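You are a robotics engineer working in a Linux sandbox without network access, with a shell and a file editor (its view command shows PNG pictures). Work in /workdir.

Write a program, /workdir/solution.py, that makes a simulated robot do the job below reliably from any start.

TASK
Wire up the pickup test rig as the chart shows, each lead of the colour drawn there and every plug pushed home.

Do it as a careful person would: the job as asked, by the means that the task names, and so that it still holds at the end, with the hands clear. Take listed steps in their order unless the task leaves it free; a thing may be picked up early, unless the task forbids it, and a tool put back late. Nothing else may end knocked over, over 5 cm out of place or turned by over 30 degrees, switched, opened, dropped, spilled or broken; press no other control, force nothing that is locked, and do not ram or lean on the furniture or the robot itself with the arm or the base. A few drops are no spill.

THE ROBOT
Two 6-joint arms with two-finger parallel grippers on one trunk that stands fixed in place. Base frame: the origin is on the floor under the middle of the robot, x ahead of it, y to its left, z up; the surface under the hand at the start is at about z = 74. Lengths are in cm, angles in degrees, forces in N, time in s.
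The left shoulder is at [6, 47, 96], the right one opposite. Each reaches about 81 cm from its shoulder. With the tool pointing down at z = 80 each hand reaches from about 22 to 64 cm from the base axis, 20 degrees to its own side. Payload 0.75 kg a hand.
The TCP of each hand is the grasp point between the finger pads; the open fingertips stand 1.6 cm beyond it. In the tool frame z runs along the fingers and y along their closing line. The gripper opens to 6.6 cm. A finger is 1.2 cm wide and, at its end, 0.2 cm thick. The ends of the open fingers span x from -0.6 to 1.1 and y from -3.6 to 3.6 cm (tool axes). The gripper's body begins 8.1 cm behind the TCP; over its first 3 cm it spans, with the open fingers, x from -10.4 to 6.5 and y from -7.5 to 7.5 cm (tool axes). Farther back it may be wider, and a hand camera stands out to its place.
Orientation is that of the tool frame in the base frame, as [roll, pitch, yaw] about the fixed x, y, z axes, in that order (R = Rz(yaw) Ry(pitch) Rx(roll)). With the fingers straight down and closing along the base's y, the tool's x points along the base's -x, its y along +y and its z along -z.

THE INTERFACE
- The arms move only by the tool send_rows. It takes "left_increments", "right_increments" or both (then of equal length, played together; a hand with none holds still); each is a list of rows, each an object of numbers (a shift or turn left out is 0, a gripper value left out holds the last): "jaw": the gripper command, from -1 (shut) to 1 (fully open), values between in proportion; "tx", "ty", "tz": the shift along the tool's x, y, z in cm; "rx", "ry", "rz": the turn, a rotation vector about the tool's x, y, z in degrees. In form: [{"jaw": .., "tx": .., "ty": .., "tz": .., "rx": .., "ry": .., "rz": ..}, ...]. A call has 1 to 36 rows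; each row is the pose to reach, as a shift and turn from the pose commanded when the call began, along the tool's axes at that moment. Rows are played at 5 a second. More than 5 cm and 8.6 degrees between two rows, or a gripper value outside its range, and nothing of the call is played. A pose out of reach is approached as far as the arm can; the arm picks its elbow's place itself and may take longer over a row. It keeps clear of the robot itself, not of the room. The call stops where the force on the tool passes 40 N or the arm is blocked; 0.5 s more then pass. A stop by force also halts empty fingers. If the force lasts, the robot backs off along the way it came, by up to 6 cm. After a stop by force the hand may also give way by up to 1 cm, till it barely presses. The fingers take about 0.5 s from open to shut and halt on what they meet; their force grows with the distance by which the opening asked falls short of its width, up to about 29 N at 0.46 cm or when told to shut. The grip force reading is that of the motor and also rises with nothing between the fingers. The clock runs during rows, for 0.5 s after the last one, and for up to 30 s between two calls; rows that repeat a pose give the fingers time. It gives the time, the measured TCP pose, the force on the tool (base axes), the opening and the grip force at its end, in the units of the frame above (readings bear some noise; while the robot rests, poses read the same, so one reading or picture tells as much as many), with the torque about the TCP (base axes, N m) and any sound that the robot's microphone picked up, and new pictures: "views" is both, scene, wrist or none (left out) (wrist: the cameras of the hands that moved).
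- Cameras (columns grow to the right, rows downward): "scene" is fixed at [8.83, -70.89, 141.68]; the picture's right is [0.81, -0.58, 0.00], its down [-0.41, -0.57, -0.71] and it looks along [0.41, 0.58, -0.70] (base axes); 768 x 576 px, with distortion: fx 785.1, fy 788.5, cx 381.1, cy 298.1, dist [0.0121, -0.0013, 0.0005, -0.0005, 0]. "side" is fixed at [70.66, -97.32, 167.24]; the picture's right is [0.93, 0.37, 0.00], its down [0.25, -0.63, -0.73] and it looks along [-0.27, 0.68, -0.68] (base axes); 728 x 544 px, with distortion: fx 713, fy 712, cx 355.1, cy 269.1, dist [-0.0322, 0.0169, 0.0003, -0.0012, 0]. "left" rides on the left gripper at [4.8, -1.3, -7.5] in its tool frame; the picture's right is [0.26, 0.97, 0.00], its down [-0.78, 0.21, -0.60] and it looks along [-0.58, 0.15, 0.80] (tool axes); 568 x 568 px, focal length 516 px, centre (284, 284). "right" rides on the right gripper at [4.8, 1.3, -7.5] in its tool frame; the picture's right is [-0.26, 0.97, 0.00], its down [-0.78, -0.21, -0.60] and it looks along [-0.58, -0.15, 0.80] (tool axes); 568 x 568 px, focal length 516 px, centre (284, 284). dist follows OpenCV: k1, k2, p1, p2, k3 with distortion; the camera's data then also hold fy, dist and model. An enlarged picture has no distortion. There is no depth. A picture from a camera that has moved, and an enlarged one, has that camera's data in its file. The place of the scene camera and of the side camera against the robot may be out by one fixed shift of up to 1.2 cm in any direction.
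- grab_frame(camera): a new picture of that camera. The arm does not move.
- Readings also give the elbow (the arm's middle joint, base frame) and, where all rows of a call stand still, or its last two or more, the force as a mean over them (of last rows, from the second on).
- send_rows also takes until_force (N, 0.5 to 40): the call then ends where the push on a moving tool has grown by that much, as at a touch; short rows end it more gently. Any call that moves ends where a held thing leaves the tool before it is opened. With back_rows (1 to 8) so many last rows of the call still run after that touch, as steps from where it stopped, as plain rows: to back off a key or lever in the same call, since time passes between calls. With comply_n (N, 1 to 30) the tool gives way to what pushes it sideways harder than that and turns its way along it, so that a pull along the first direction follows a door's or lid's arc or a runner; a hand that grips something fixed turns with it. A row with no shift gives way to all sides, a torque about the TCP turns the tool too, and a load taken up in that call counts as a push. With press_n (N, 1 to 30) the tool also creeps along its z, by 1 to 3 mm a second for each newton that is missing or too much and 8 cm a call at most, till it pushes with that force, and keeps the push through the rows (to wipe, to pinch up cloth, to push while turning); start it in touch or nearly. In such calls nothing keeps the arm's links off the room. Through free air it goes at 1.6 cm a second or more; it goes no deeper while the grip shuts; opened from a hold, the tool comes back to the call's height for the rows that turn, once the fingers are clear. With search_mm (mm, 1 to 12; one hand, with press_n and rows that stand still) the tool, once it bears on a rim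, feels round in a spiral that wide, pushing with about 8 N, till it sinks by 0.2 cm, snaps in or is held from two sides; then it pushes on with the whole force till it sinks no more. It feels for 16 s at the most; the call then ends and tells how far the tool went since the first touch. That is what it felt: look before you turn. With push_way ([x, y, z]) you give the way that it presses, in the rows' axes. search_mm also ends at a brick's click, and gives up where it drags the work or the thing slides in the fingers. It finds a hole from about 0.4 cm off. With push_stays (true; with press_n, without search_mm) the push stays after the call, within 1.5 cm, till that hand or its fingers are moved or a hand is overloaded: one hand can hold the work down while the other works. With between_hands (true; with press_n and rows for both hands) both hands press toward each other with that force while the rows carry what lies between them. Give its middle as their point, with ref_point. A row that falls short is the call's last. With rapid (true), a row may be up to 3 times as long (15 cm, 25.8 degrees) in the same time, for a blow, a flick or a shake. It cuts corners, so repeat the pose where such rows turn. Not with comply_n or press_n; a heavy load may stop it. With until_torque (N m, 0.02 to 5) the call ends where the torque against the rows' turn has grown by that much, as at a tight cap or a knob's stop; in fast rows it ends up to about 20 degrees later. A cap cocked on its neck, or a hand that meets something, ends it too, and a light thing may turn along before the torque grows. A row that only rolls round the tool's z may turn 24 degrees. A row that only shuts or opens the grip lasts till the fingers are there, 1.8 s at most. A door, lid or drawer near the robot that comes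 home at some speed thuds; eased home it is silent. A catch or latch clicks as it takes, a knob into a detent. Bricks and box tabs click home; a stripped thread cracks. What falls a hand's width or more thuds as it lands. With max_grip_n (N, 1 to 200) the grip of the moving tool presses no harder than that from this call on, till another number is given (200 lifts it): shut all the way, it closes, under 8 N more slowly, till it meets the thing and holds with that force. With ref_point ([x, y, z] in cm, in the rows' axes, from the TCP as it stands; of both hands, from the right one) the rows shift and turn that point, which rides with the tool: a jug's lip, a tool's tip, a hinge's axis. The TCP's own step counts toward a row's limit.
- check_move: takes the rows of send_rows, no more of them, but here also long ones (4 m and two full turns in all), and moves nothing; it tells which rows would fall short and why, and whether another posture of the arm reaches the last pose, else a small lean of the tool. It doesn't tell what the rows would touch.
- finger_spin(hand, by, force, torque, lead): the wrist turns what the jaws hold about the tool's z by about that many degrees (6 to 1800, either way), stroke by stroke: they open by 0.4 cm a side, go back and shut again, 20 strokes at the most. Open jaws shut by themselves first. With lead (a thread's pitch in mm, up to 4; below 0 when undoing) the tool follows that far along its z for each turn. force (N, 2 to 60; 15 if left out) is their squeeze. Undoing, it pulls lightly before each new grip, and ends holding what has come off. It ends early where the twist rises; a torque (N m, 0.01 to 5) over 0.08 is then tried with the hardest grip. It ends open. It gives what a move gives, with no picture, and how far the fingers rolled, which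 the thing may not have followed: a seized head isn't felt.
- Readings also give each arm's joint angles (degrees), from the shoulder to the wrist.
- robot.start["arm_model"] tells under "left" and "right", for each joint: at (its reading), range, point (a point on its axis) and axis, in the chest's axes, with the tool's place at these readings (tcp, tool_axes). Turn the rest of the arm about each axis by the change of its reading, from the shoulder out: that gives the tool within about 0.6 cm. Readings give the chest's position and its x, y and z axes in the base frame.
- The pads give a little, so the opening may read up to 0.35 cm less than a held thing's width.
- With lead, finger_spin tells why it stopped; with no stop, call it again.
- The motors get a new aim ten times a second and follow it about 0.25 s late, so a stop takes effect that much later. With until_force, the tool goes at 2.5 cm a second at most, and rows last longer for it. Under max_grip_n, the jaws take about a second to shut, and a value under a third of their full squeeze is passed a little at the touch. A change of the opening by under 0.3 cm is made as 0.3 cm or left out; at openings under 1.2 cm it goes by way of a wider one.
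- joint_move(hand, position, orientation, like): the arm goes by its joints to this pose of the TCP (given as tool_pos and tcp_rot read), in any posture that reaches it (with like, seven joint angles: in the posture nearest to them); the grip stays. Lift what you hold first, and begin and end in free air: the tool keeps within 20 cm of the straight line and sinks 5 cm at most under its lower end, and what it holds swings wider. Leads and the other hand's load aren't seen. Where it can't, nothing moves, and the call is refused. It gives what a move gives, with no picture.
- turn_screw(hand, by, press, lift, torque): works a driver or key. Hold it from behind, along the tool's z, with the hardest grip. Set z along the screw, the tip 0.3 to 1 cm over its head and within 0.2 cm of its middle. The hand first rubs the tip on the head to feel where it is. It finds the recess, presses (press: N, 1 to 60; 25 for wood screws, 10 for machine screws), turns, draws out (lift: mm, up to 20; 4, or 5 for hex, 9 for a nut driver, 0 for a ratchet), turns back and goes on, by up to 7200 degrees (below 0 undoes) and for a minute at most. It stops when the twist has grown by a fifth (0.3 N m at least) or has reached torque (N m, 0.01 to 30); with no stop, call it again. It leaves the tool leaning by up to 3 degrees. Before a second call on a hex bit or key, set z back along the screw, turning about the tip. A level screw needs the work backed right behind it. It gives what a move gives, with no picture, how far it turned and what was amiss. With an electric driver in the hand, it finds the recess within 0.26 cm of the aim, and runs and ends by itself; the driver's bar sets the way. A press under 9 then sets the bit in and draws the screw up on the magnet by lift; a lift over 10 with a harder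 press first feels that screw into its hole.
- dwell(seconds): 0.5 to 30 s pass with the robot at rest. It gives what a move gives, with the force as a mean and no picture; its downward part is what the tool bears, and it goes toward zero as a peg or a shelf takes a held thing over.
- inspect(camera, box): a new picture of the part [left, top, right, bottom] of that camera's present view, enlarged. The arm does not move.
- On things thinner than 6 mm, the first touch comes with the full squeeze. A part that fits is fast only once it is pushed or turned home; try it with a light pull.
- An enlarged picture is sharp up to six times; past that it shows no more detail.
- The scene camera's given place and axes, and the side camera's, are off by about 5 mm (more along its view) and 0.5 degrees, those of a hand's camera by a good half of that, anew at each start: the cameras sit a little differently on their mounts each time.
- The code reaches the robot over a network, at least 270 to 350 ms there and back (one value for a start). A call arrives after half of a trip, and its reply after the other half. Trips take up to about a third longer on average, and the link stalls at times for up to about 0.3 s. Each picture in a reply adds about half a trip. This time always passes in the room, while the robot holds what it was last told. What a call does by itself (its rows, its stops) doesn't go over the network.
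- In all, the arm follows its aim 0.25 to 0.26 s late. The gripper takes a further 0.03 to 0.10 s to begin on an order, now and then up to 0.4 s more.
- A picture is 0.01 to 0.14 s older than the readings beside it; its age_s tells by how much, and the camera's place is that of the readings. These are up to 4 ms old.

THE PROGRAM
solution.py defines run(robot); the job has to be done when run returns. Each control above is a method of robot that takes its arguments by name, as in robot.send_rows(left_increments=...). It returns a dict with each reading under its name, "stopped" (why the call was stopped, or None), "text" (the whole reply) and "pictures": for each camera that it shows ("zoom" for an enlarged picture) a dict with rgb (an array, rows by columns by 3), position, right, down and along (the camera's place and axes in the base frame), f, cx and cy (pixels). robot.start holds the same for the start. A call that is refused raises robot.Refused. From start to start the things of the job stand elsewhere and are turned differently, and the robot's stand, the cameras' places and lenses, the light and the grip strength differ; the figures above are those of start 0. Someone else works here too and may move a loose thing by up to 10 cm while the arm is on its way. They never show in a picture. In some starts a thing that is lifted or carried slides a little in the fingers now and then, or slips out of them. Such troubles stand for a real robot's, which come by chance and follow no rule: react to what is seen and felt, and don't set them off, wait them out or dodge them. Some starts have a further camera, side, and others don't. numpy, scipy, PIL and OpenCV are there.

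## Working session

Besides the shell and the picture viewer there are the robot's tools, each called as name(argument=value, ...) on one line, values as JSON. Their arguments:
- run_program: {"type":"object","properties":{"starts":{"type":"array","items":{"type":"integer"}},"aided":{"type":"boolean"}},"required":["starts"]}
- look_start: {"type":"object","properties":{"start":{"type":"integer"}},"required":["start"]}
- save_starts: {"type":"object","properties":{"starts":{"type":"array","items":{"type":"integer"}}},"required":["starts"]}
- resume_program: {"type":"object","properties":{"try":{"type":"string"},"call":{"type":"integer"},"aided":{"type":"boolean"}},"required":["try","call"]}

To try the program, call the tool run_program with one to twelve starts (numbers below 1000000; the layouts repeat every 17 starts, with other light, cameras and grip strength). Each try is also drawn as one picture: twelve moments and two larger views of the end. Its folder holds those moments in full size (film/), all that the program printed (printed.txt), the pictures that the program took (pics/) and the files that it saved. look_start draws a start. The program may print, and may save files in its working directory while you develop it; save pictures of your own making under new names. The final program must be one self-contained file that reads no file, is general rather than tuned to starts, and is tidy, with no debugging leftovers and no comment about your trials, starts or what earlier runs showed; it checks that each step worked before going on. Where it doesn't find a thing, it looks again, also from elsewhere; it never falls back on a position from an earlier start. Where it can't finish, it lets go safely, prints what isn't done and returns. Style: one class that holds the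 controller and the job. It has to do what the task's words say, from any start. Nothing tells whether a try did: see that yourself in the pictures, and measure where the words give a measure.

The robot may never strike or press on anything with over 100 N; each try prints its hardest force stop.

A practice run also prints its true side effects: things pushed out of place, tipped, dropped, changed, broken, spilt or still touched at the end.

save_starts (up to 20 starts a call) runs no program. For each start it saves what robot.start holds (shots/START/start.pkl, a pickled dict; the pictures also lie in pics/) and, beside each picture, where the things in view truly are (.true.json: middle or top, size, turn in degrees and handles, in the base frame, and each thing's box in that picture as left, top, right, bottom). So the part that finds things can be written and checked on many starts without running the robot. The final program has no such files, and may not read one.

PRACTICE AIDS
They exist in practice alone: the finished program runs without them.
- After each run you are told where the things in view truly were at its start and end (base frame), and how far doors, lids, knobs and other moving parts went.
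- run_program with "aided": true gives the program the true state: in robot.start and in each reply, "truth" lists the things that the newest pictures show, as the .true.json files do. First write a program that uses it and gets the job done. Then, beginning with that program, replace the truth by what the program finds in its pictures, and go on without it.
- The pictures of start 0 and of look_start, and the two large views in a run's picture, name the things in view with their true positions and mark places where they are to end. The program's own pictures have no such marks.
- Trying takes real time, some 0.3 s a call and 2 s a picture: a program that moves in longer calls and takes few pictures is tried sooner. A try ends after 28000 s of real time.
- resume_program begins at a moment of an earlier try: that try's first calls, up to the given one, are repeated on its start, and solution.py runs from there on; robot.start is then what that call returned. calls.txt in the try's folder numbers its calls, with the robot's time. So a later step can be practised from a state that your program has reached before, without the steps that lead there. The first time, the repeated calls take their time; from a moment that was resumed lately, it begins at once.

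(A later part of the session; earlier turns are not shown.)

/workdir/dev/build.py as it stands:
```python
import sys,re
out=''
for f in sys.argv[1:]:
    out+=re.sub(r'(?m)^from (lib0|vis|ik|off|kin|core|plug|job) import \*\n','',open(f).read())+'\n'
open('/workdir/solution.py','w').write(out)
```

```bash
cd /workdir/src && sed -n 420,860p c_class.py
```

```text
                if hand == lead.worker or len(self.free(lead)) == 2:
                    cost = self.plug_hold(hand, plug)[0] + crowd + 2 * (hand != lead.worker)
                    yield cost - 15 * plug.score, plug.middle, partial(self.pick_plug, hand, lead.colour, plug)
                for k in range(13, 18) if hand == lead.worker else range(8, 14):
                    point = np.array([.3, 0, 1.55 - np.clip(self.clearance(cord[k:k + 1]), .2, 1)])
                    point[2] = max(point[2], 1.55 - (cord[k, 2] - TABLE))
                    cost, R = self.best_hold(hand, cord[k], unit(cord[k - 1] - cord[k + 1]), point, (90, 70, 110, 50))
                    cost += 16 - 6 * clear[:k + 2].mean() - 4 * clear[k - 1:k + 2].mean() + 3 * (hand == lead.worker)
                    yield (cost - 15 * plug.score, cord[k],
                           partial(self.pick_cord, hand, lead.colour, R, cord[k], point, 2 + k / 2))

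    def fetch(self, lead):
        """Looks for a loose plug of the lead, and picks it up or else its cord."""
        done = [self.socket(name) for name in lead.sockets if name in self.seated]
        on_rig = (list(SIDE), partial(self.search_rig, lead.colour, done[0] if done else np.r_[self.rig, TOP]))
        on_table = [([hand], partial(self.search_table, hand, lead.colour, out))
                    for hand in (lead.side, OTHER[lead.side]) for out in (27, 38)]
        searches = [on_rig] if done else [on_rig] + on_table if lead.carried else on_table[:2] + [on_rig] + on_table[2:]
        for hands, search in searches:
            views, plugs = search()
            say('  found', hands, [v.n for v in views], [(p.middle, p.axis, round(p.score, 2)) for p in plugs])  #dev
            options = [(cost + 4 * sum(length(p - earlier) < 1.2 for earlier in self.tried), p, step)
                       for cost, p, step in self.options(lead, hands, views, plugs) if cost < np.inf]
            if options:
                _, p, step = min(options, key=lambda option: option[0])
                say('  option', round(_, 1), p, step.func.__name__, step.args[0])  #dev
                self.tried.append(p)
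                return step()
        raise RuntimeError(f'no loose {lead.colour} plug is within reach')

    # ------------------------------------------------------------ from hand to hand

    def hanging_plug(self, hand, colour, guess, spread):
        """Looks from two sides for the plug that hangs within about spread of the guess."""
        azimuths = [-42 * SIDE[hand], -78 * SIDE[hand]]
        for again in range(3):
            views = []
            for azimuth in azimuths[::(-1) ** again]:
                R = lean(azimuth, TILT)
                p = self.within_reach(hand, R, guess - heading(azimuth) * (4 + 1.35 * spread + again))
                views.append(self.look(hand, self.goto(hand, R, p, width=OPEN, hold=3 + 6 * again, views='wrist')))
            points = grid(guess, np.add([spread + 1, spread + 1, spread], again), .3)
            axes = [-UP] + [lean(azimuth, 30)[:, 2] for azimuth in range(0, 360, 60) if again]
            plugs = find_plugs(views, colour, points[points[:, 2] > TOP + 3], axes, .45)
            say('  hanging', [v.n for v in views], [(p.middle - guess, p.axis, round(p.score, 2)) for p in plugs])  #dev
            if plugs:
                return plugs[0], views
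        raise RuntimeError(f'no {colour} plug hangs there')

    def take_plug(self, hand, colour, guess, spread):
        plug, _ = self.hanging_plug(hand, colour, guess, spread)
        if spread > 3:
            plug, _ = self.hanging_plug(hand, colour, plug.middle, 3)
        R, aim = grasp_frame(plug.axis, heading(FACING[hand] + 90)), plug.middle - plug.axis * .1
        self.goto(hand, R, aim - heading(FACING[hand]) * 3.5, width=3.6)
        self.goto(hand, R, aim, pace=1.5)
        self.settle(hand, aim, GRASP, .15)
        self.grip(hand, 0)
        self.note_plug(hand, plug.middle)

    def pinch_cord(self, hand, colour, guess, spread, hang):
        """Pinches the cord this far above the plug."""
        plug, views = self.hanging_plug(hand, colour, guess, spread)
        cord, _ = trace_cord(views, colour, plug, int(2 * hang) - 2)
        say('  cord', cord[-2] - plug.middle, _.mean(), unit(cord[-3] - cord[-1]))  #dev
        R = cord_frame(hand)
        down = unit(cord[-4] - cord[-1]) @ R
        R = R @ turn(UP * np.clip(azimuth_of(down + [.5, 0, 0]), -50, 50))
        self.goto(hand, R, cord[-2] - heading(FACING[hand]) * 4, PINCH, width=OPEN if spread > 3 else 3.6)
        self.goto(hand, R, cord[-2], PINCH, pace=2)
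        self.grip(hand, 0)
        self.hang = hang

    def lift_lead(self, hand):
        """Lifts the lead by its plug till it hangs free. Gives about where its other plug is."""
        p, top = self.at(hand), np.array([self.rig[0] - 7, 5 * SIDE[hand], 121])
        via = [(*p[:2], max(p[2], 100)), (min(p[0], self.rig[0] + 6), p[1], max(p[2], 117))]
        self.goto(hand, lean(FACING[hand], TILT), top, via=via)
        self.check_plug(hand)
        return top + heading(FACING[hand]) * 4 - UP * 22

    def hand_cord(self, lead):
        """The worker lifts the lead by one plug, and the helper pinches the cord above the other one."""
        helper, back = OTHER[lead.worker], -heading(FACING[OTHER[lead.worker]])
        self.pinch_cord(helper, lead.colour, self.lift_lead(lead.worker), 6, 7.5)
        p = self.at(helper, PINCH)
        self.goto(helper, cord_frame(helper), p + back * 7 + UP * 8, PINCH, [p + back * 6], hold=2)
        self.check_cord(helper, lead.colour)

    def meeting_place(self, lead):
        """Where the helper can pinch the cord with a plug hanging free below it."""
        done = [self.socket(name) + (-7, 0, 20) for name in lead.sockets if name in self.seated]
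        helper = OTHER[lead.worker]
        p = done[0] if done else np.array([self.rig[0] - 7, 0, 118])
        return self.within_reach(helper, cord_frame(helper), p, PINCH)

    def take_from_helper(self, lead):
        """The worker takes the plug that hangs below the helper's fingers, and the helper lets go."""
        helper = OTHER[lead.worker]
        p = self.meeting_place(lead) + UP * min(self.hang - 7.5, 0)
        self.goto(helper, cord_frame(helper), p, PINCH)
        self.check_cord(helper, lead.colour)
        self.take_plug(lead.worker, lead.colour, p - UP * self.hang + heading(FACING[helper]) * .5, 3)
        self.let_go(helper)

    def pass_to_helper(self, lead):
        """The helper pinches the cord near the plug that the worker has, and the worker lets go."""
        worker, helper = lead.worker, OTHER[lead.worker]
        p = self.meeting_place(lead) - UP * 7.5
        if self.holds(worker):
            self.goto(worker, self.upright(worker, FACING[worker]), p, self.arms[worker].plug.middle)
        else:
            self.goto(worker, cord_frame(worker), p + UP * self.hang, PINCH)
        self.pinch_cord(helper, lead.colour, p, 3, 5.5)
        self.let_go(worker)
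        self.check_cord(helper, lead.colour)

    def let_down(self, hand):
        """Lets go of this hand's plug about where it will hang from the other hand."""
        keeper = OTHER[hand]
        R = cord_frame(keeper) if self.cord_hand else lean(FACING[keeper], TILT)
        paths = {keeper: self.path(keeper, R, np.array([self.rig[0] - 7, 5 * SIDE[keeper], 119]),
                                   via=[self.at(keeper) + (0, 6 * SIDE[keeper], 6)]),
                 hand: self.path(hand, lean(FACING[hand], TILT), np.array([self.rig[0] - 7, 6 * SIDE[hand], 102]),
                                 via=[self.at(hand) + (0, 5 * SIDE[hand], 1)])}
        self.travel(paths, pace=2.5)
        self.let_go(hand)

    # ------------------------------------------------------------ plugging in

    def upright(self, hand, azimuth):
        """The tool's orientation that has the held plug point straight down."""
        return lean(azimuth, tilt_of(self.arms[hand].plug.axis))

    def approach(self, hand, name):
        """The best azimuth to come from: clear of the other plugs and the robot, with the wrist bent."""
        socket, scores = self.socket(name), {}
        others = np.reshape([self.socket(other) - socket for other in self.seated if other != name], (-1, 3))
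        for azimuth in azimuth_of(socket - SHOULDER[hand]) + np.arange(-60, 61, 5):
            R = lean(azimuth, TILT)
            qs = [self.solve(hand, R, socket + UP * z, near=NEUTRAL, reach=59.6) for z in (BODY, 8)]
            if all(q is not None for q in qs):
                back, aside = -others @ heading(azimuth), abs(others @ heading(azimuth + 90))
                room = (aside - np.minimum(2.2 + back / 4, 4.4))[abs(back - 7) < 9].min(initial=2)
                body = moved(pose(R, socket + UP * BODY - R @ GRASP), HAND)
                free = sum(min(self.clearance(body - (x, 0, 0)), 1) for x in (0, 2.5))
                bend = min(30, *(abs(q[4]) for q in qs))
                scores[azimuth] = 10 * room + 6 * free + bend / 3 - abs(azimuth + 55 * SIDE[hand]) / 20
        if not scores:
            raise RuntimeError(f'the {hand} hand does not reach {name}')
        say('  approach', name, max(scores, key=scores.get), max(scores.values()))  #dev
        return max(scores, key=scores.get)

    def find_tip(self, hand, colour, socket, azimuth):
        """Lowers the plug toward the socket and sees how it sits in the fingers. Gives its tip in the tool frame."""
        arm = self.arms[hand]
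        for _ in range(2):
            before, R = arm.plug, self.upright(hand, azimuth)
            tip = before.middle + before.axis * (BODY + PIN[colour])
            views = [self.look(hand, self.goto(hand, R, socket + UP * z, tip, pace=2.5, hold=2, views='wrist'))
                     for z in (4.8, 3.1, 1.6)]
            self.check_plug(hand)
            arm.plug = held_plug(views[::-1], colour, before)
            say('  in hand', views[-1].n, arm.plug.middle, 'was', before.middle, 'tilt', tilt_of(arm.plug.axis), tilt_of(before.axis), arm.plug.score)  #dev
            if abs(tilt_of(arm.plug.axis) - TILT) > 13:
                self.badly_held = True
                raise RuntimeError('the plug has turned in the fingers')
            if abs(tilt_of(arm.plug.axis) - tilt_of(before.axis)) < 7:
                break
        return arm.plug.middle + arm.plug.axis * (BODY + PIN[colour])

    def stroke(self, hand, p, tip, wrist, touch=True):
        """Goes up and comes down on p with the wrist still. The three big joints slide all the way, so that their
        friction is known and the tip lands where it should. Gives where it got to."""
        arm = self.arms[hand]
        q = self.place(hand, np.r_[arm.q[:3], wrist.q], p, tip)
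        above = self.place(hand, q, p + UP * 1.2, tip)
        run_up = above - DOWNWARD * [.9, 2.4, 2.2, 0, 0, 0]
        path = [above + (above - q) * .7, run_up, run_up, *np.linspace(run_up, above, 4)[1:],
                *np.linspace(above, q, 4)[1:]]
        if touch:
            path += list(np.linspace(q, self.place(hand, q, p - UP * .35, tip) + strain(hand, q, tip, -4 * UP), 5)[1:])
        path = path + np.r_[(sag(hand, q) + arm.bias + DOWNWARD * FRICTION)[:3], wrist.command - wrist.q]
        self.steer(hand, [(arm.command + path[0] + (above - q) * .7) / 2, *path])
        arm.way[:3] = DOWNWARD[:3]
        if not touch:
            arm.bias[:3] += (q - arm.q)[:3].clip(-1, 1)
        return self.at(hand, tip)

    def find_hole(self, hand, socket, tip, azimuth):
        """Sets the tip down beside the hole, sees the way from there, and feels for the hole. Gives it, or None."""
        arm, aside = self.arms[hand], heading(azimuth + 90) * .9 * SIDE[hand]
        lookout = socket + UP * 1.3 - heading(azimuth) * 1.2 + aside
        self.goto(hand, self.upright(hand, azimuth), lookout + UP * .5, tip, pace=2)
        wrist = SimpleNamespace(q=arm.q[3:], command=arm.command[3:])
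        p = self.stroke(hand, lookout, tip, wrist, False)
        view = self.look(hand)
        uv, contrast = hole_pixel(view, socket, .7)
        eye, sight = view.T[:3, 3], ray(view, uv)
        hole = eye + sight * ((socket - eye) @ sight) if contrast > .35 else socket
        along = unit(sight * LEVEL)
        across = np.cross(UP, along)
        self.loc = loc = lambda e: np.array([e @ along, e @ across, e[2]])  #dev
        say('  dry', view.n, loc(p - lookout), 'hole', loc(hole - socket), contrast, 'q', arm.q, 'bias', arm.bias)  #dev
        for _ in range(3):
            aim = hole + across * .9 * SIDE[hand]
            p = self.stroke(hand, aim, tip, wrist)
            if p[2] > aim[2] - .3:
                break
            hole = np.r_[hole[:2], p[2]]
        view = self.look(hand)
        seen_tip = moved(view.tool, tip)
        say('  ref', view.n, 'stroke err', loc(p - aim), 'hole', loc(p + hit(view, hole_pixel(view, hole, .45)[0], seen_tip[2]) - seen_tip - socket))  #dev
        hole, drift = p + hit(view, hole_pixel(view, hole, .45)[0], seen_tip[2]) - seen_tip, (aim - p) * LEVEL * .7
        if abs(hole[2] - socket[2]) > .8:
            return None
        cells = grid((0, 0, 0), (.8, .5, 0), .04)
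        odds = (1 + (cells[:, 0] / .2) ** 2 + (cells[:, 1] / .1) ** 2) ** -2.5
        cells = hole + cells @ [along, across, UP]
        near = np.exp(-.5 * (length(cells[:, None] - cells) / .12) ** 2)
        for k in range(6):
            aim = cells[(near @ odds).argmax()]
            p = self.stroke(hand, aim + drift, tip, wrist)
            say('  try', loc(aim - hole)[:2], 'got', loc(p - hole))  #dev
            if .07 < hole[2] - p[2] < .22:
                self.press(hand, p, tip, self.tool(hand)[:3, :3], -5 * UP)
            self.check_plug(hand)
            if hole[2] - self.at(hand, tip)[2] >= .22:
                return np.r_[self.at(hand, tip)[:2], hole[2]]
            odds *= 1 - .85 * np.exp(-(length((cells - p) * LEVEL) / .11) ** 4)
            drift = drift + (aim - p) * LEVEL * max(.3, 1 / (k + 2))
        return None

    def press(self, hand, hole, point, R, force):
        """Pushes with this force over the hole, with a slow to and fro that gets the joints past their friction."""
        q = self.solve(hand, R, np.r_[hole[:2], self.at(hand, point)[2]], point, reach=59.98)
        if q is not None:
            rest = q + sag(hand, q) + self.arms[hand].bias + strain(hand, q, point, force)
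            swing = (DOWNWARD * FRICTION + strain(hand, q, point, 4 * R[:, 2])) * -np.sign(force[2])
            self.steer(hand, [rest + swing * k for k in (-.5, -1, -1, -.3, .3, .6, .8, 1)])
            say('   press', -force[2], 'tilt', tilt_of(-UP @ R), self.loc(self.at(hand, point) - hole), 'F', self.loc(np.array(self.reading[hand + '_contact_force'])), self.arms[hand].width)  #dev

    def push(self, hand, hole, point, R, pushes, enough=np.inf):
        """Goes through the pushes till the plug snaps in or the point is deep enough. Tells whether it did."""
        for force, rock, aside in pushes:
            self.press(hand, hole, point, R @ turn(ACROSS * rock), R[:, 1] * aside - UP * force)
            if self.snapped:
                self.press(hand, hole, point, R, -12 * UP)
                return True
            if hole[2] - self.at(hand, point)[2] > enough:
                return True
        return False

    def draw_out(self, hand, hole, tip, R):
        for force in (3, 6, 9, 12):
            if self.at(hand, tip)[2] < hole[2] + .2:
                self.press(hand, hole, tip, R, UP * force)

    def push_by_sleeve(self, hand, hole, R):
        """Takes the plug by its sleeve, so that the fingertips bear on the end of its body, and pushes."""
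        height = 2 * BODY + .95
        for _ in range(3):
            self.grip(hand, 2)
            self.goto(hand, R, hole + UP * (height + .5), CORNER, pace=1.5)
            self.settle(hand, hole + UP * height, CORNER, .1)
            width = self.grip(hand, 0)
            say('  sleeve', height, width, self.look(hand).n)  #dev
            if .4 < width < .8:
                with suppress(RuntimeError):
                    self.push(hand, hole, CORNER, R, SLEEVE_PUSHES)
                return self.ease(hand)
            height += .45 if width > .8 else -.55

    def leave_plug(self, hand, R):
        self.grip(hand, 2.2)
        self.shift(hand, UP * 4 - unit(R[:, 2] * LEVEL) * 4, pace=2)

    def plug_in(self, lead, name):
        """The worker puts its plug into this socket, while the helper keeps the rest of the lead out of the way."""
        hand, helper, colour, socket = lead.worker, OTHER[lead.worker], lead.colour, self.socket(name)
        azimuth = self.approach(hand, name)
        via = [socket + UP * (24 if self.cord_hand else 12)]
        paths = {hand: self.path(hand, self.upright(hand, azimuth), socket + UP * 7, via=via)}
        if self.cord_hand:
            p = self.within_reach(helper, cord_frame(helper), socket + heading(-105 * SIDE[hand]) * 9 + UP * 19, PINCH)
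            paths[helper] = self.path(helper, cord_frame(helper), p, PINCH, [p + UP * 10])
        self.travel(paths)
        if self.cord_hand:
            self.check_cord(helper, colour)
        self.snapped = False
        for _ in range(3):
            tip = self.find_tip(hand, colour, socket, azimuth)
            hole = self.find_hole(hand, socket, tip, azimuth)
            if hole is not None:
                R = self.tool(hand)[:3, :3]
                if self.push(hand, hole, tip, R, FIRST_PUSHES, PIN[colour] - .8):
                    break
                self.draw_out(hand, hole, tip, R)
            say('  NO ENTRY' if hole is None else '  SHALLOW')  #dev
            self.shift(hand, UP * 3)
        else:
            self.badly_held = True
            raise RuntimeError(f'the plug does not go into {name}')
        with suppress(RuntimeError):
            self.snapped or self.push(hand, hole, tip, R, BODY_PUSHES)
        self.ease(hand)
        R = lean(azimuth, TILT)
        for _ in range(2):
            if not self.snapped:
                self.push_by_sleeve(hand, hole, R)
        self.leave_plug(hand, R)
        if not self.snapped:
            column = grid(hole + UP * 2, (.3, .3, 1), .15)
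            if not find_plugs([self.look(hand)], colour, column, [-UP], .35, np.array([UP, R[:, 1]])):
                raise RuntimeError(f'the plug fell out of {name}')
            self.proud[name] = hand, hole
            say('NO SNAP', name)  #dev
        self.seated.append(name)
        back = -heading(azimuth)
        if self.cord_hand:
            self.goto(hand, R, socket + UP * 13 + back * 10)
        else:
            self.goto(hand, R, socket + UP * 28 + back * 12, via=[socket + UP * 12 + back * 10])

    # ------------------------------------------------------------ the job

    def free(self, lead):
        return [name for name in lead.sockets if name not in self.seated]

    def next_step(self, lead):
        """Does what has to come next, by what the hands hold."""
        worker, helper = lead.worker, OTHER[lead.worker]
        say(' step', lead.colour, self.free(lead), 'holds', self.holds(worker), self.holds(helper), 'cord', self.cord_hand, 'call', self.calls, 't', self.reading['time']); self.dump(lead)  #dev
        if self.holds(helper):
            if not self.holds(worker):
                self.take_plug(worker, lead.colour, self.lift_lead(helper), 6)
            self.let_down(helper)
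        elif not self.holds(worker):
            {helper: self.take_from_helper, worker: self.pass_to_helper, None: self.fetch}[self.cord_hand](lead)
        elif self.badly_held and self.cord_hand:
            self.let_down(worker)
        elif self.badly_held:
            self.pass_to_helper(lead)
        elif len(self.free(lead)) == 2 and not self.cord_hand:
            lead.carried = True
            self.hand_cord(lead)
        else:
            self.plug_in(lead, self.free(lead)[0])

    def regroup(self, lead):
        """After a step went wrong: finds out what the hands hold, and gets the empty ones out of the way."""
        for hand in SIDE:
            if hand == self.cord_hand and self.pinches(hand, lead.colour):
                continue
            if self.holds(hand):
                self.shift(hand, UP * max(TOP + 8 - self.at(hand)[2], .5), pace=2)
            else:
                self.withdraw(hand)

    def put_down(self, lead):
        """Lays down what the hands still hold of a lead that could not be put in."""
        for hand in SIDE:
            with suppress(RuntimeError, self.robot.Refused):
                if self.holds(hand) or hand == self.cord_hand:
                    p = np.r_[self.at(hand)[:2], TOP + 6]
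                    if len(self.free(lead)) == 2 and not (self.cord_hand and self.holds(hand)):
                        p = np.r_[self.rig + (0, 30 * SIDE[hand]), TABLE + 3]
                    self.goto(hand, lean(FACING[hand], 20), p, via=[(*p[:2], self.at(hand)[2])], turned_at=.5)
            with suppress(RuntimeError, self.robot.Refused):
                self.withdraw(hand)

    def wire(self, colour, first, second, side):
        """Puts in one lead. The worker does the plugging; it is the hand on the lead's side if that reaches well."""
        far = {hand: max(length((self.socket(name) - SHOULDER[hand]) * LEVEL) for name in (first, second))
               for hand in SIDE}
        lead = SimpleNamespace(colour=colour, sockets=(first, second), side=side, carried=False,
                               worker=side if far[side] < 71.5 else min(far, key=far.get))
        lead = self.resumed(lead)  #dev
        troubles, self.tried = 0, []
        say('==', lead, 't', self.reading['time'])  #dev
        while self.free(lead):
            try:
                self.next_step(lead)
            except (RuntimeError, self.robot.Refused) as trouble:
                print(f'{colour} lead: {trouble}')
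                say('FAIL', trouble, 'call', self.calls, [arm.width for arm in self.arms.values()]); self.shot()  #dev
                troubles += 1
                with suppress(RuntimeError, self.robot.Refused):
                    self.regroup(lead)
                if troubles == 8:
                    return self.put_down(lead)
        self.shot()  #dev

    def check_rig(self):
        """Looks for sockets that have lost their plug, and pushes again on plugs that have not snapped in."""
        sightings = dict.fromkeys(self.seated, 0)
        for view in self.views_round(np.r_[self.rig, TOP]):
            spots = empty_sockets(view, self.rig)
            places = hit(view, spots[spots[:, 2] > 2.5, :2], TOP)
            for name in sightings:
                sightings[name] += (length(places - self.socket(name)) < .5).any()
        say('check', sightings)  #dev
        self.seated = [name for name in self.seated if sightings[name] < 2]
        for name in [name for name in self.seated if name in self.proud]:
            hand, hole = self.proud[name]
            R, self.snapped = lean(self.approach(hand, name), TILT), False
            self.goto(hand, R, hole + UP * 8, CORNER, [hole + UP * 24], NEUTRAL, .7, width=2)
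            self.push_by_sleeve(hand, hole, R)
            self.leave_plug(hand, R)
            self.withdraw(hand)
            if self.snapped:
                del self.proud[name]

    def work(self):
        try:
            self.prepare()
            for _ in range(2):
                for lead in CHART:
                    self.wire(*lead)
                self.check_rig()
                if len(self.seated) == len(SOCKETS) and not self.proud:
                    break
        except (RuntimeError, self.robot.Refused) as trouble:
            print(f'stopped: {trouble}')
        for hand in SIDE:
            with suppress(RuntimeError, self.robot.Refused):
                self.withdraw(hand)
        for name in SOCKETS:
            if name not in self.seated or name in self.proud:
                print(f'not done: {name} has no plug pushed home')


def run(robot):
    Wiring(robot).work()
```

```bash
cd /workdir/src && cat b_vision.py; cat d_dev.py x_full.py build.py off.py
```

```text
# ---------------------------------------------------------------- pictures

def make_view(picture):
    U, _, V = np.linalg.svd(np.array([picture['right'], picture['down'], picture['along']]).T)
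    view = SimpleNamespace(rgb=picture['rgb'], T=pose(U @ V, picture['position']),
                           f=np.array([picture['f'], picture.get('fy', picture['f'])], float),
                           c=np.array([picture['cx'], picture['cy']], float) - .5)
    if 'dist' in picture:
        K = np.array([[view.f[0], 0, view.c[0]], [0, view.f[1], view.c[1]], [0, 0, 1]])
        view.rgb = cv2.undistort(view.rgb, K, np.array(picture['dist'], float))
    return view


def project(view, points, T=None):
    T = view.T if T is None else T
    d = (np.asarray(points, float) - T[:3, 3]) @ T[:3, :3]
    return d[..., :2] / np.maximum(d[..., 2:], 1e-3) * view.f + view.c


def ray(view, uv):
    return unit(np.concatenate([(uv - view.c) / view.f, np.ones(uv.shape[:-1] + (1,))], -1) @ view.T[:3, :3].T)


def hit(view, uv, z):
    """Where the rays through these pixels meet the height z."""
    d = ray(view, uv)
    return view.T[:3, 3] + d * (z - view.T[2, 3]) / d[..., 2:]


def scale(view, points):
    """Pixels for a cm at about the distance of these points."""
    return view.f[0] / np.median(length(points - view.T[:3, 3]))


def sample(image, uv):
    """The image's values at a table of pixels; zero outside it."""
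    parts = np.array_split(uv.astype(np.float32), len(uv) // 30000 + 1)
    return np.dstack([np.concatenate([cv2.remap(np.ascontiguousarray(image[..., k:k + 4]), p, None, cv2.INTER_LINEAR)
                                      for p in parts]) for k in range(0, image.shape[2], 4)])


def top_view(view, centre, half, z, res):
    """The picture laid out flat at height z, res pixels to a cm; where it is valid; and each pixel's place."""
    spans = [c - h + np.arange(int(2 * h * res) + 1) / res for c, h in zip(centre, half)]
    places = np.stack(np.meshgrid(*spans, [z], indexing='ij'), -1)[:, :, 0]
    uv = project(view, places).astype(np.float32)
    valid = ((uv > 0) & (uv < np.array(view.rgb.shape[1::-1]) - 1)).all(-1)
    flat = cv2.remap(view.rgb, uv, None, cv2.INTER_LINEAR, borderMode=cv2.BORDER_REPLICATE)
    return flat.astype(np.float32), valid, places


def ring_mean(image, inner, outer, res):
    n = int(outer * res + 1)
    r = np.hypot(*np.mgrid[-n:n + 1, -n:n + 1])
    kernel = np.clip(outer * res - r + .5, 0, 1) * (np.clip(r - inner * res + .5, 0, 1) if inner else 1)
    return cv2.filter2D(image.astype(np.float32), -1, kernel / kernel.sum())


def rough_rig(view):
    """The rig's middle, from the green, purple and orange boxes in its front row."""
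    flat, valid, places = top_view(view, (45, 0), (35, 35), TOP, 4)
    r, g, b = np.moveaxis(cv2.GaussianBlur(flat, (0, 0), 1) + 4, 2, 0)
    boxes = {11: (g > 1.2 * r) & (g > 1.1 * b), 0: (b > 1.35 * g) & (r > 1.08 * g), -11: (r > 1.45 * g) & (g > 1.7 * b)}
    score = sum(np.roll(cv2.blur((mask & valid).astype(np.float32), (33, 25)), -4 * y, 1) for y, mask in boxes.items())
    return places.reshape(-1, 3)[cv2.GaussianBlur(score, (0, 0), 3).argmax(), :2] + [10.8, 0]


def empty_sockets(view, rig, res=16):
    """Dark holes in bright rings on top of the rig: column, row and clearness of each."""
    flat, valid, places = top_view(view, rig, (19, 22), TOP, res)
    grey = flat.min(2)
    ring, hole = ring_mean(grey, .38, .6, res), ring_mean(grey, 0, .2, res)
    uneven = np.sqrt(np.maximum(ring_mean(grey * grey, .38, .6, res) - ring * ring, 0))
    tint = ring_mean(flat.max(2) - grey, .38, .6, res)
    score = (ring - hole) / (uneven + .06 * ring + .15 * tint + 2) * (ring_mean(valid, .38, .6, res) > .99)
    r, found = int(.42 * res), []
    disc = np.hypot(*np.mgrid[-r:r + 1, -r:r + 1]) <= r
    for i, j in np.argwhere(((score == maximum_filter(score, res)) & (score > 1.6))[r:-r, r:-r]) + r:
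        patch, depth = np.s_[i - r:i + r + 1, j - r:j + r + 1], ring[i, j] - hole[i, j]
        weight = np.clip(ring[i, j] - .25 * depth - grey[patch], 0, .5 * depth) * disc
        found.append([*project(view, np.tensordot(weight, places[patch]) / weight.sum()), score[i, j]])
    return np.reshape(found, (-1, 3))


def match_sockets(view, sockets, spots, most_turn, slack=1.0):
    """Pairs sockets with spots by turning the camera; gives the indices of both."""
    distance = length(sockets - view.T[:3, 3])
    wanted, seen = unit(sockets - view.T[:3, 3]), ray(view, spots[:, :2])
    pairs = np.argwhere(wanted @ seen.T > np.cos(np.radians(most_turn)))
    best, match = 0, np.zeros((2, 0), int)
    for k, (i, j) in enumerate(pairs):
        for m, n in pairs[:k]:
            if i == m or j == n or abs(length(wanted[i] - wanted[m]) / length(seen[j] - seen[n]) - 1) > .1:
                continue
            U, _, V = np.linalg.svd(wanted[[i, m]].T @ seen[[j, n]])
            R = U @ np.diag([1, 1, np.linalg.det(U @ V)]) @ V
            angle = np.degrees(np.arccos(np.clip((np.trace(R) - 1) / 2, -1, 1)))
            miss = length(wanted[:, None] - seen @ R.T) * distance[:, None]
            good = np.nonzero(miss.min(1) < slack)[0]
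            nearest = miss.argmin(1)[good]
            score = (1 - .4 * miss[good, nearest] / slack) @ np.minimum(spots[nearest, 2], 4) - .1 * angle
            if angle < most_turn and score > best:
                best, match = score, (good, nearest)
    return match


def hole_pixel(view, socket, spread, res=40):
    """The hole that is seen within about spread of the socket, at close range, and its contrast."""
    flat, valid, places = top_view(view, socket, (2, 2), socket[2], res)
    grey = cv2.GaussianBlur(np.log(flat.min(2) + 4), (0, 0), 2.5)
    ring = [np.roll(grey, np.round(19 * heading(a)[:2]).astype(int), (0, 1)) for a in range(0, 360, 30)]
    off = length(project(view, places) - project(view, socket)) / scale(view, socket)
    rough = (np.sort(ring, 0)[2:8].mean(0) - ring_mean(grey, 0, .19, res)) * valid * np.exp(-.5 * (off / spread) ** 2)
    near = length(places - places.reshape(-1, 3)[rough.argmax()]) < .25
    fine = (ring_mean(grey, .36, .56, res) - ring_mean(grey, 0, .2, res)) * valid * near
    return project(view, places.reshape(-1, 3)[fine.argmax()]), fine.max()


def log_colour(view, blur):
    return np.log(cv2.GaussianBlur(view.rgb.astype(np.float32), (0, 0), blur) + 4)


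def wood_colour(views):
    """The table's log colour, against which a camera's colours are judged."""
    L = np.log(np.reshape([view.rgb for view in views], (-1, 3)) + 4.)
    red, blue = L[:, 0] - L[:, 1], L[:, 2] - L[:, 1]
    wood = (red > .02) & (red < .35) & (blue < -.12) & (blue > -.75) & (L[:, 1] > np.log(85))
    return np.median(L[wood], 0) if wood.sum() > 50 else np.log([175., 150, 105])


def ramp(x, start, end):
    return np.clip((x - start) / (end - start), 0, 1)


def paint(L, colour):
    """How much log colours, less that of the wood, look like a lead's colour, from 0 to 1."""
    light, red, blue = L[..., 1], L[..., 0] - L[..., 1], L[..., 2] - L[..., 1]
    if colour == 'red':
        return ramp(red, .25, .6) * ramp(blue, -.45, -.18)
    if colour == 'yellow':
        return ramp(blue, -.2, -.5) * ramp(abs(red), .36, .24)
    if colour == 'green':
        return ramp(red, -.3, -.6) * ramp(blue, .55, .3)
    if colour == 'blue':
        return ramp(blue, .47, .66) * ramp(red, -.24, -.42)
    neutral = ramp(abs(red + .15), .4, .25) * ramp(blue, .85, .65)
    return ramp(light, -.2, -.5) * neutral * np.maximum(ramp(blue, .12, .25), ramp(light, -1, -1.4))


def layers(view, colour, blur, gloss=0, past_fingers=True):
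    """For each pixel: three log colours, its paint with highlights up to gloss wide filled in, and whether it
    shows the room rather than a finger."""
    L = log_colour(view, blur) - view.wood
    shown = np.ones(L.shape[:2], np.uint8)
    if past_fingers:
        for finger in np.split(moved(view.tool, finger_points(view.width)), 2):
            cv2.fillConvexPoly(shown, cv2.convexHull(project(view, finger).astype(np.int32)), 0)
    painted = cv2.morphologyEx((paint(L, colour) * shown).astype(np.float32), cv2.MORPH_CLOSE,
                               cv2.getStructuringElement(cv2.MORPH_ELLIPSE, (int(gloss) | 1,) * 2))
    return np.dstack([L, painted, shown]).astype(np.float32)


def fingertip_shift(views):
    """Where the open fingertips are seen, from where the camera's place would put them (tool axes)."""
    view, image = views[0], np.median([log_colour(view, .8) for view in views], 0)
    T, points, outward = inverse(view.tool) @ view.T, [], []
    for side in (-1, 1):
        corners = np.array([(-.2, 0, 1.6), (.8, 0, 1.6), (.8, .12, 1.6), (1, .85, .6)]) + ACROSS * view.width / 2
        corners[:, 1] *= side
        uv = project(view, corners, T)
        for i in (0, 2):
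            normal = unit((uv[i + 1] - uv[i])[::-1] * [1, -1])
            points += list(between(corners[i:i + 2], np.linspace(.08, .92, 8), (0, 1)))
            outward += [normal * np.sign(normal @ (uv[i] - uv.mean(0)))] * 8
    shift = np.zeros(3)
    for half, step, band in (((.7, .5, .9), .06, 4), ((.22,) * 3, .03, 1.3), ((.075,) * 3, .01, 1.3)):
        shifts = grid(shift, half, step)
        uv, out = project(view, shifts[:, None] + points, T), band * np.array(outward)
        edge = (sample(image, uv + out) - sample(image, uv - out)).mean(2).clip(0)
        shift = shifts[np.log((edge / (edge + .5)).reshape(len(shifts), 4, -1).mean(2) + .05).mean(1).argmax()]
    return shift


# ---------------------------------------------------------------- plugs and cords
# A plug's pose is the middle of its body and its axis, which points toward the pin.

INSIDE = np.array([*product((-1, -.35, .35, 1), (-.4, 0, .4)), (-1.6, 0), (-2, 0), (-2.5, 0)]).T
FLAT = np.eye(3)[:2]
FLAT_AXES = np.array([heading(a) for a in range(0, 360, 15)])
ALL_AXES = np.array([lean(a, tilt)[:, 2] for tilt in range(10, 140, 20)
                     for a in np.linspace(0, 360, int(18 * np.sin(np.radians(tilt))), endpoint=False)])


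def outline(colour, close):
    """Points on a plug's outline, as columns: along, across, the radius of the rim that the point lies on,
    the way out (along, across), and the part of the outline that it belongs to."""
    pin, r, rows = PIN[colour], .275 if colour == 'red' else .175, []
    end = BODY + pin
    for s in (-1, 1):
        rows += [(BODY + pin * f, s * r, 0, 0, s, 4) for f in (.35, .55, .75)]
        if close:
            rows += [(a, s * .62, 0, 0, s, 0) for a in np.linspace(-1.1, 1.1, 6)]
            rows += [(BODY + .04, s * b, .6, 1, 0, 1) for b in (.06, .24, .34)]
            rows += [(-BODY, s * b, .64, -1, 0, 2) for b in (.44, .5)]
            rows += [(a, s * b, 0, 0, s, 3) for a, b in ((-1.6, .36), (-1.9, .325), (-2.2, .29))]
            rows += [(end, s * r * .2, r * .5, 1, 0, 5), (end - .08, s * r * .7, 0, .45, s * .9, 5)]
        else:
            rows += [(a, s * .63, 0, 0, s, s > 0) for a in np.linspace(-1.1, 1.1, 6)]
            rows += [(BODY, s * b, .66, 1, 0, 2) for b in (.36, .48)] + [(-BODY, s * .48, .66, -1, 0, 3)]
            rows += [(a, s * b, 0, 0, s, 3) for a, b in ((-1.7, .34), (-2.1, .29))]
            rows += [(end, s * r * .3, r * .6, 1, 0, 4)]
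    return np.array(rows).T


def plug_pixels(view, T, middles, axes, shape, band):
    """For plugs at these poses: the pixels just inside the outline, those just outside it, and some on the body."""
    along, across, rim, out_along, out_across, _ = shape
    eye = T[:3, 3] - middles
    side = unit(np.cross(axes, eye))
    frame = np.stack([axes, side, np.cross(side, axes)], 1)
    facing = np.sign((eye * axes).sum(1)[:, None] - along)
    bulge = -out_along * facing * np.sqrt(np.maximum(rim ** 2 - across ** 2, 0))

    def pixels(*place):
        return project(view, middles[:, None] + np.stack(np.broadcast_arrays(*place), -1) @ frame, T)

    return (pixels(along - band * out_along, across - band * out_across, bulge),
            pixels(along + band * out_along, across + band * out_across, bulge), pixels(*INSIDE, 0))


def likeness(views, images, colour, middles, axes, band):
    """How well plugs at these poses fit the pictures, from 0 to 1."""
    shape = outline(colour, False)
    parts = np.eye(5)[shape[5].astype(int)]
    fill = fill_count = edge = edge_count = 0
    for view, image in zip(views, images):
        inner, outer, body = (sample(image, uv) for uv in plug_pixels(view, view.T, middles, axes, shape, band))
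        fill, fill_count = fill + (body[..., 3] * body[..., 4]).sum(1), fill_count + body[..., 4].sum(1)
        shown, step = inner[..., 4] * outer[..., 4], length((inner - outer)[..., :3])
        edge, edge_count = edge + (shown * step / (step + .3)) @ parts, edge_count + shown @ parts
    return fill / (fill_count + 1) * np.exp(np.log((edge + .1) / (edge_count + .5)).mean(1))


def polish(score, middle, axis, moves, size, halvings):
    """Pattern search for the best pose; a move is a shift and a change of the axis."""
    steps = np.array(list(product((0, -1, 1), repeat=len(moves)))) @ moves
    for _ in range(40):
        middles, axes = middle + size * steps[:, :3], unit(axis + size * steps[:, 3:])
        scores = score(middles, axes)
        best = scores.argmax()
        middle, axis = middles[best], axes[best]
        if best == 0:
            size, halvings = size / 2, halvings - 1
            if not halvings:
                break
    return SimpleNamespace(middle=middle, axis=axis, score=scores[best])


def find_plugs(views, colour, points, axes, least, shifts=np.eye(3)):
    """The plugs of a colour near these points and axes, best first. A plug may leave its point by these shifts only;
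    one that can't rise lies flat."""
    scales = [scale(view, points) for view in views]
    images = [layers(view, colour, max(.05 * s, .7), .8 * s) for view, s in zip(views, scales)]
    looks = np.array([sample(cv2.GaussianBlur(image[..., 3:], (0, 0), .2 * s), project(view, points)[:, None])[:, 0]
                      for view, image, s in zip(views, images, scales)])
    shown = looks[..., 1] > .9
    points = points[((looks[..., 0] * shown).sum(0) > .6 * shown.sum(0)) & (shown.sum(0) > (len(shifts) == 3))]
    if not len(points):
        return []
    scores = np.array([likeness(views, images, colour, points, np.tile(axis, (len(points), 1)), .22) for axis in axes])
    best, found = scores.max(0), []
    for _ in range(8):
        k = best.argmax()
        if best[k] < .7 * least:
            break
        axis = axes[scores[:, k].argmax()]
        turns = square_to(axis) if np.any(shifts @ UP) else np.cross(UP, axis)[None]
        moves = np.block([[shifts, 0 * shifts], [0 * turns, .6 * turns]])
        plug = polish(lambda *poses: likeness(views, images, colour, *poses, .1), points[k], axis, moves, .12, 4)
        best[(length(points - plug.middle) < 1.1) | (length(points - points[k]) < .8)] = 0
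        if plug.score > least and all(length(plug.middle - other.middle) > .9 for other in found):
            found.append(plug)
    return sorted(found, key=lambda plug: -plug.score)


def held_plug(views, colour, guess):
    """The pose, in the tool frame, of the plug between the fingers. Only edges that stay put in all views count."""
    view, shape = views[0], outline(colour, True)
    T, askew = inverse(view.tool) @ view.T, np.cross(ACROSS, guess.axis)
    images = [layers(other, colour, 1.1, 35, False)[..., :4] for other in views]
    part = shape[5].astype(int)
    parts, band = np.eye(6)[part] / np.bincount(part), np.array([.08, .05, .14, .07, .04, .045])[part]
    along_pin = (BODY + PIN[colour] - np.arange(.07, .6, .075))[:, None]

    def score(middles, axes):
        inner, outer, body = plug_pixels(view, T, middles, axes, shape, band)
        pin = project(view, middles[:, None] + along_pin * axes[:, None], T)
        step = np.exp(np.mean([np.log(.03 + length((sample(i, inner) - sample(i, outer))[..., :3])) for i in images], 0))
        fill = np.mean([sample(i, body)[..., 3].mean(1) for i in images], 0)
        broken = np.mean([length(np.diff(sample(i, pin)[..., :3], axis=1)).max(1) for i in images], 0)
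        odd = .5 * np.minimum(broken, .6) + .02 * np.log1p((axes @ askew / .07) ** 2) + .02 * (axes[:, 1] / .03) ** 2
        return np.sqrt(fill) * np.exp(np.log((step / (step + .4)) @ parts).mean(1) - odd)

    middles = guess.middle + grid((0, 0, 0), (1.21, .21, 0), .06) @ [guess.axis, ACROSS, askew]
    axes = [turn(ACROSS * angle) @ guess.axis for angle in range(-30, 31, 3)]
    scores = np.array([score(middles, np.tile(axis, (len(middles), 1))) for axis in axes])
    fits = []
    for k in np.argsort(-scores.max(1))[:3]:
        shifts, turns = np.array([axes[k], ACROSS]), np.array([np.cross(ACROSS, axes[k]) * .8, ACROSS * .3])
        moves = np.block([[shifts, 0 * shifts], [0 * turns, turns]])
        fits.append(polish(score, middles[scores[k].argmax()], axes[k], moves, .03, 3))
    return max(fits, key=lambda fit: fit.score)


def cordness(view, image, points, ways):
    """How much a cord seems to run through these points along these ways, and whether the points are shown."""
    side = unit(np.cross(ways, points - view.T[:3, 3]))
    looks = sample(image, project(view, points[:, None] + side[:, None] * np.array([[-.36], [0], [.36]])))
    step = length(looks[:, ::2, :3] - looks[:, 1:2, :3]).min(1)
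    return looks[:, 1, 3] * step / (step + .3), looks[:, 1, 4]


def trace_cord(views, colour, plug, count):
    """Points on a plug's cord, half a cm apart, from 2 cm behind the plug's middle on; and how clear each is."""
    images = [layers(view, colour, .08 * scale(view, plug.middle)) for view in views]
    bends = np.array([(0, 0)] + [heading(a)[:2] * size for size, step in ((.13, 60), (.32, 30))
                                 for a in range(0, 360, step)])
    paths, clear, totals = (plug.middle - plug.axis * [[1.5], [2]])[None], np.ones((1, 2)), np.zeros(1)
    for _ in range(count - 1):
        ways = np.concatenate([unit(way + bends @ square_to(way)) for way in unit(paths[:, -1] - paths[:, -2])])
        parent = np.repeat(np.arange(len(paths)), len(bends))
        points = paths[parent, -1] + .5 * ways
        looks = np.array([cordness(view, image, points, ways) for view, image in zip(views, images)])
        gain = ((looks[:, 0] * looks[:, 1]).sum(0) + .05) / (looks[:, 1].sum(0) + .2)
        totals = totals[parent] + gain - np.tile(length(bends) ** 2, len(paths))
        order = np.argsort(-totals)
        keep = order[np.sort(np.unique(np.round(points[order] / .12), axis=0, return_index=True)[1])[:60]]
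        paths = np.concatenate([paths[parent[keep]], points[keep, None]], 1)
        clear, totals = np.c_[clear[parent[keep]], gain[keep]], totals[keep]
    return paths[0, 1:], clear[0, 1:]


def cord_in_fingers(view, colour):
    """How clearly a cord of this colour runs out of the shut fingers on the camera's side."""
    lines = np.array([[(x, y + slope * (x - .6), z + .35 * x) for x in np.linspace(1.6, 3.4, 10)]
                      for y, z, slope in product(np.arange(-.3, .31, .1), (-.5, .3, 1.1), np.arange(-.6, .61, .05))])
    lines = moved(view.tool, lines)
    ways = np.repeat(unit(lines[:, -1] - lines[:, 0]), 10, 0)
    clear, _ = cordness(view, layers(view, colour, 1.5, 0, False), lines.reshape(-1, 3), ways)
    return clear.reshape(-1, 10).mean(1).max()



# ---- development only
import pickle, os, re, time, copy
np.set_printoptions(precision=2, suppress=True, linewidth=200)
def say(*a):
    t=re.sub(r'np\.(?:float|int)\d+\(([^)]*)\)',r'\1',' '.join(map(str,a))); t=re.sub(r'array\((\[[^]]*\])\)',r'\1',t); t=re.sub(r'(\.\d\d)\d+',r'\1',t); t=re.sub(r'(?<=\S) +',' ',t).replace('[ ','[').replace(' ,',',')
    with open('say.txt','a') as f: print(t,file=f)
class Dev(Wiring):
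    STATE=('arms','rig','seated','proud','cord_hand','hang','tried','badly_held')
    SHOTS=True
    def __init__(s,robot):
        s.log=[('start',{},s.strip(robot.start))]; s.calls=0; s.nview=0; s.nshot=0; s.fixed={}; s.lead=None; s.truth=robot.start.get('truth')
        s.loc=lambda e:e
        for h in SIDE:
            if h not in robot.start.setdefault('pictures',{}): robot.start['pictures'][h]=robot.grab_frame(camera=h)['pictures'][h]; s.calls+=1
        Wiring.__init__(s,robot)
    def strip(s,o):
        o=dict(o); o['pictures']={c:{k:v for k,v in p.items() if k!='rgb'} for c,p in o.get('pictures',{}).items()}; return o
    def call(s,name,**k):
        try: o=Wiring.call(s,name,**k)
        except s.robot.Refused as e: s.calls+=1; raise
        s.calls+=1; s.log.append((name,k,s.strip(o)))
        if o.get('truth'): s.truth=o['truth']
        if 'time' in o:
            odd=[l[:110] for l in o['text'].split('\n') if 'reach' in l or not l.startswith(('left','right','time','chest','stops so','truth'))]
            if odd and name!='joint_move': say('   TEXT',odd)
        return o
    def keep(s,v,hand):
        s.nview+=1; v.n=s.nview; v.hand=hand; os.makedirs('views',exist_ok=True)
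        pickle.dump(dict(v.__dict__,rgb=None,call=s.calls,truth=s.truth),open(f'views/{v.n:03d}.pkl','wb')); cv2.imwrite(f'views/{v.n:03d}.png',v.rgb[:,:,::-1])
    def dump(s,lead):
        d={k:getattr(s,k) for k in s.STATE}; d['arms']={h:SimpleNamespace(**dict(a.__dict__,sightings=[],mounts=a.mounts[:1]+a.mounts[-30:])) for h,a in s.arms.items()}; d['lead']=lead; d['calls']=s.calls
        os.makedirs('states',exist_ok=True); pickle.dump(d,open(f'states/{s.calls:04d}.pkl','wb'))
    def restore(s,f):
        d=pickle.load(open(f,'rb')); s.calls+=d.pop('calls'); s.__dict__.update(d); s.read(s.robot.start)
    def resumed(s,lead):
        return s.lead if s.lead is not None and s.lead.sockets==lead.sockets else lead
    def save(s): pickle.dump(s.log,open('log.pkl','wb'))
    def shot(s,p=None,half=26,cam='side'):
        if not s.SHOTS: return
        p=np.r_[s.rig,86] if p is None else p
        if cam not in s.fixed:
            try: s.fixed[cam]=make_view(s.call('grab_frame',camera=cam)['pictures'][cam])
            except s.robot.Refused: s.fixed[cam]=None
        if s.fixed[cam] is None: return s.shot(p,half,'scene')
        v=s.fixed[cam]; uv=project(v,p); r=half*v.f[0]/length(p-v.T[:3,3]); H,W=v.rgb.shape[:2]; r=min(r,H/2-1)
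        uv=np.clip(uv,r,[W-r,H-r]); im=s.call('inspect',camera=cam,box=[int(x) for x in (*(uv-r),*(uv+r))])['pictures']['zoom']['rgb']
        s.nshot+=1; os.makedirs('shots',exist_ok=True); cv2.imwrite(f'shots/{s.nshot:03d}.png',cv2.resize(im[:,:,::-1],(640,640),interpolation=cv2.INTER_AREA)); say('  shot',s.nshot)
def run(robot):
    s=Dev(robot)
    try: s.work(); say('seated',len(s.seated),s.proud,s.reading['time'])
    finally: s.save()
import sys,re
src=''.join(open('/workdir/src/'+f).read() for f in ('a_base.py','b_vision.py','c_class.py'))
if sys.argv[1]=='final': src=re.sub(r'(?m)^.*#dev\n','',src)
else: src+=open('/workdir/src/d_dev.py').read()+open('/workdir/src/'+sys.argv[1]).read()
open(sys.argv[2] if len(sys.argv)>2 else '/workdir/solution.py','w').write(src)
import sys,pickle,glob,subprocess
subprocess.run(['python3','/workdir/src/build.py','x_full.py','/tmp/dev.py']); exec(open('/tmp/dev.py').read())
say=lambda *a:print(*a)
def loadv(run,n):
    run=glob.glob('/workdir/runs/'+run)[0]; v=SimpleNamespace(**pickle.load(open(f'{run}/views/{n:03d}.pkl','rb'))); v.rgb=cv2.imread(f'{run}/views/{n:03d}.png')[:,:,::-1].copy(); return v
def savei(im,f='/workdir/view/a.png'): cv2.imwrite(f,np.clip(im,0,255).astype(np.uint8)[:,:,::-1])
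```

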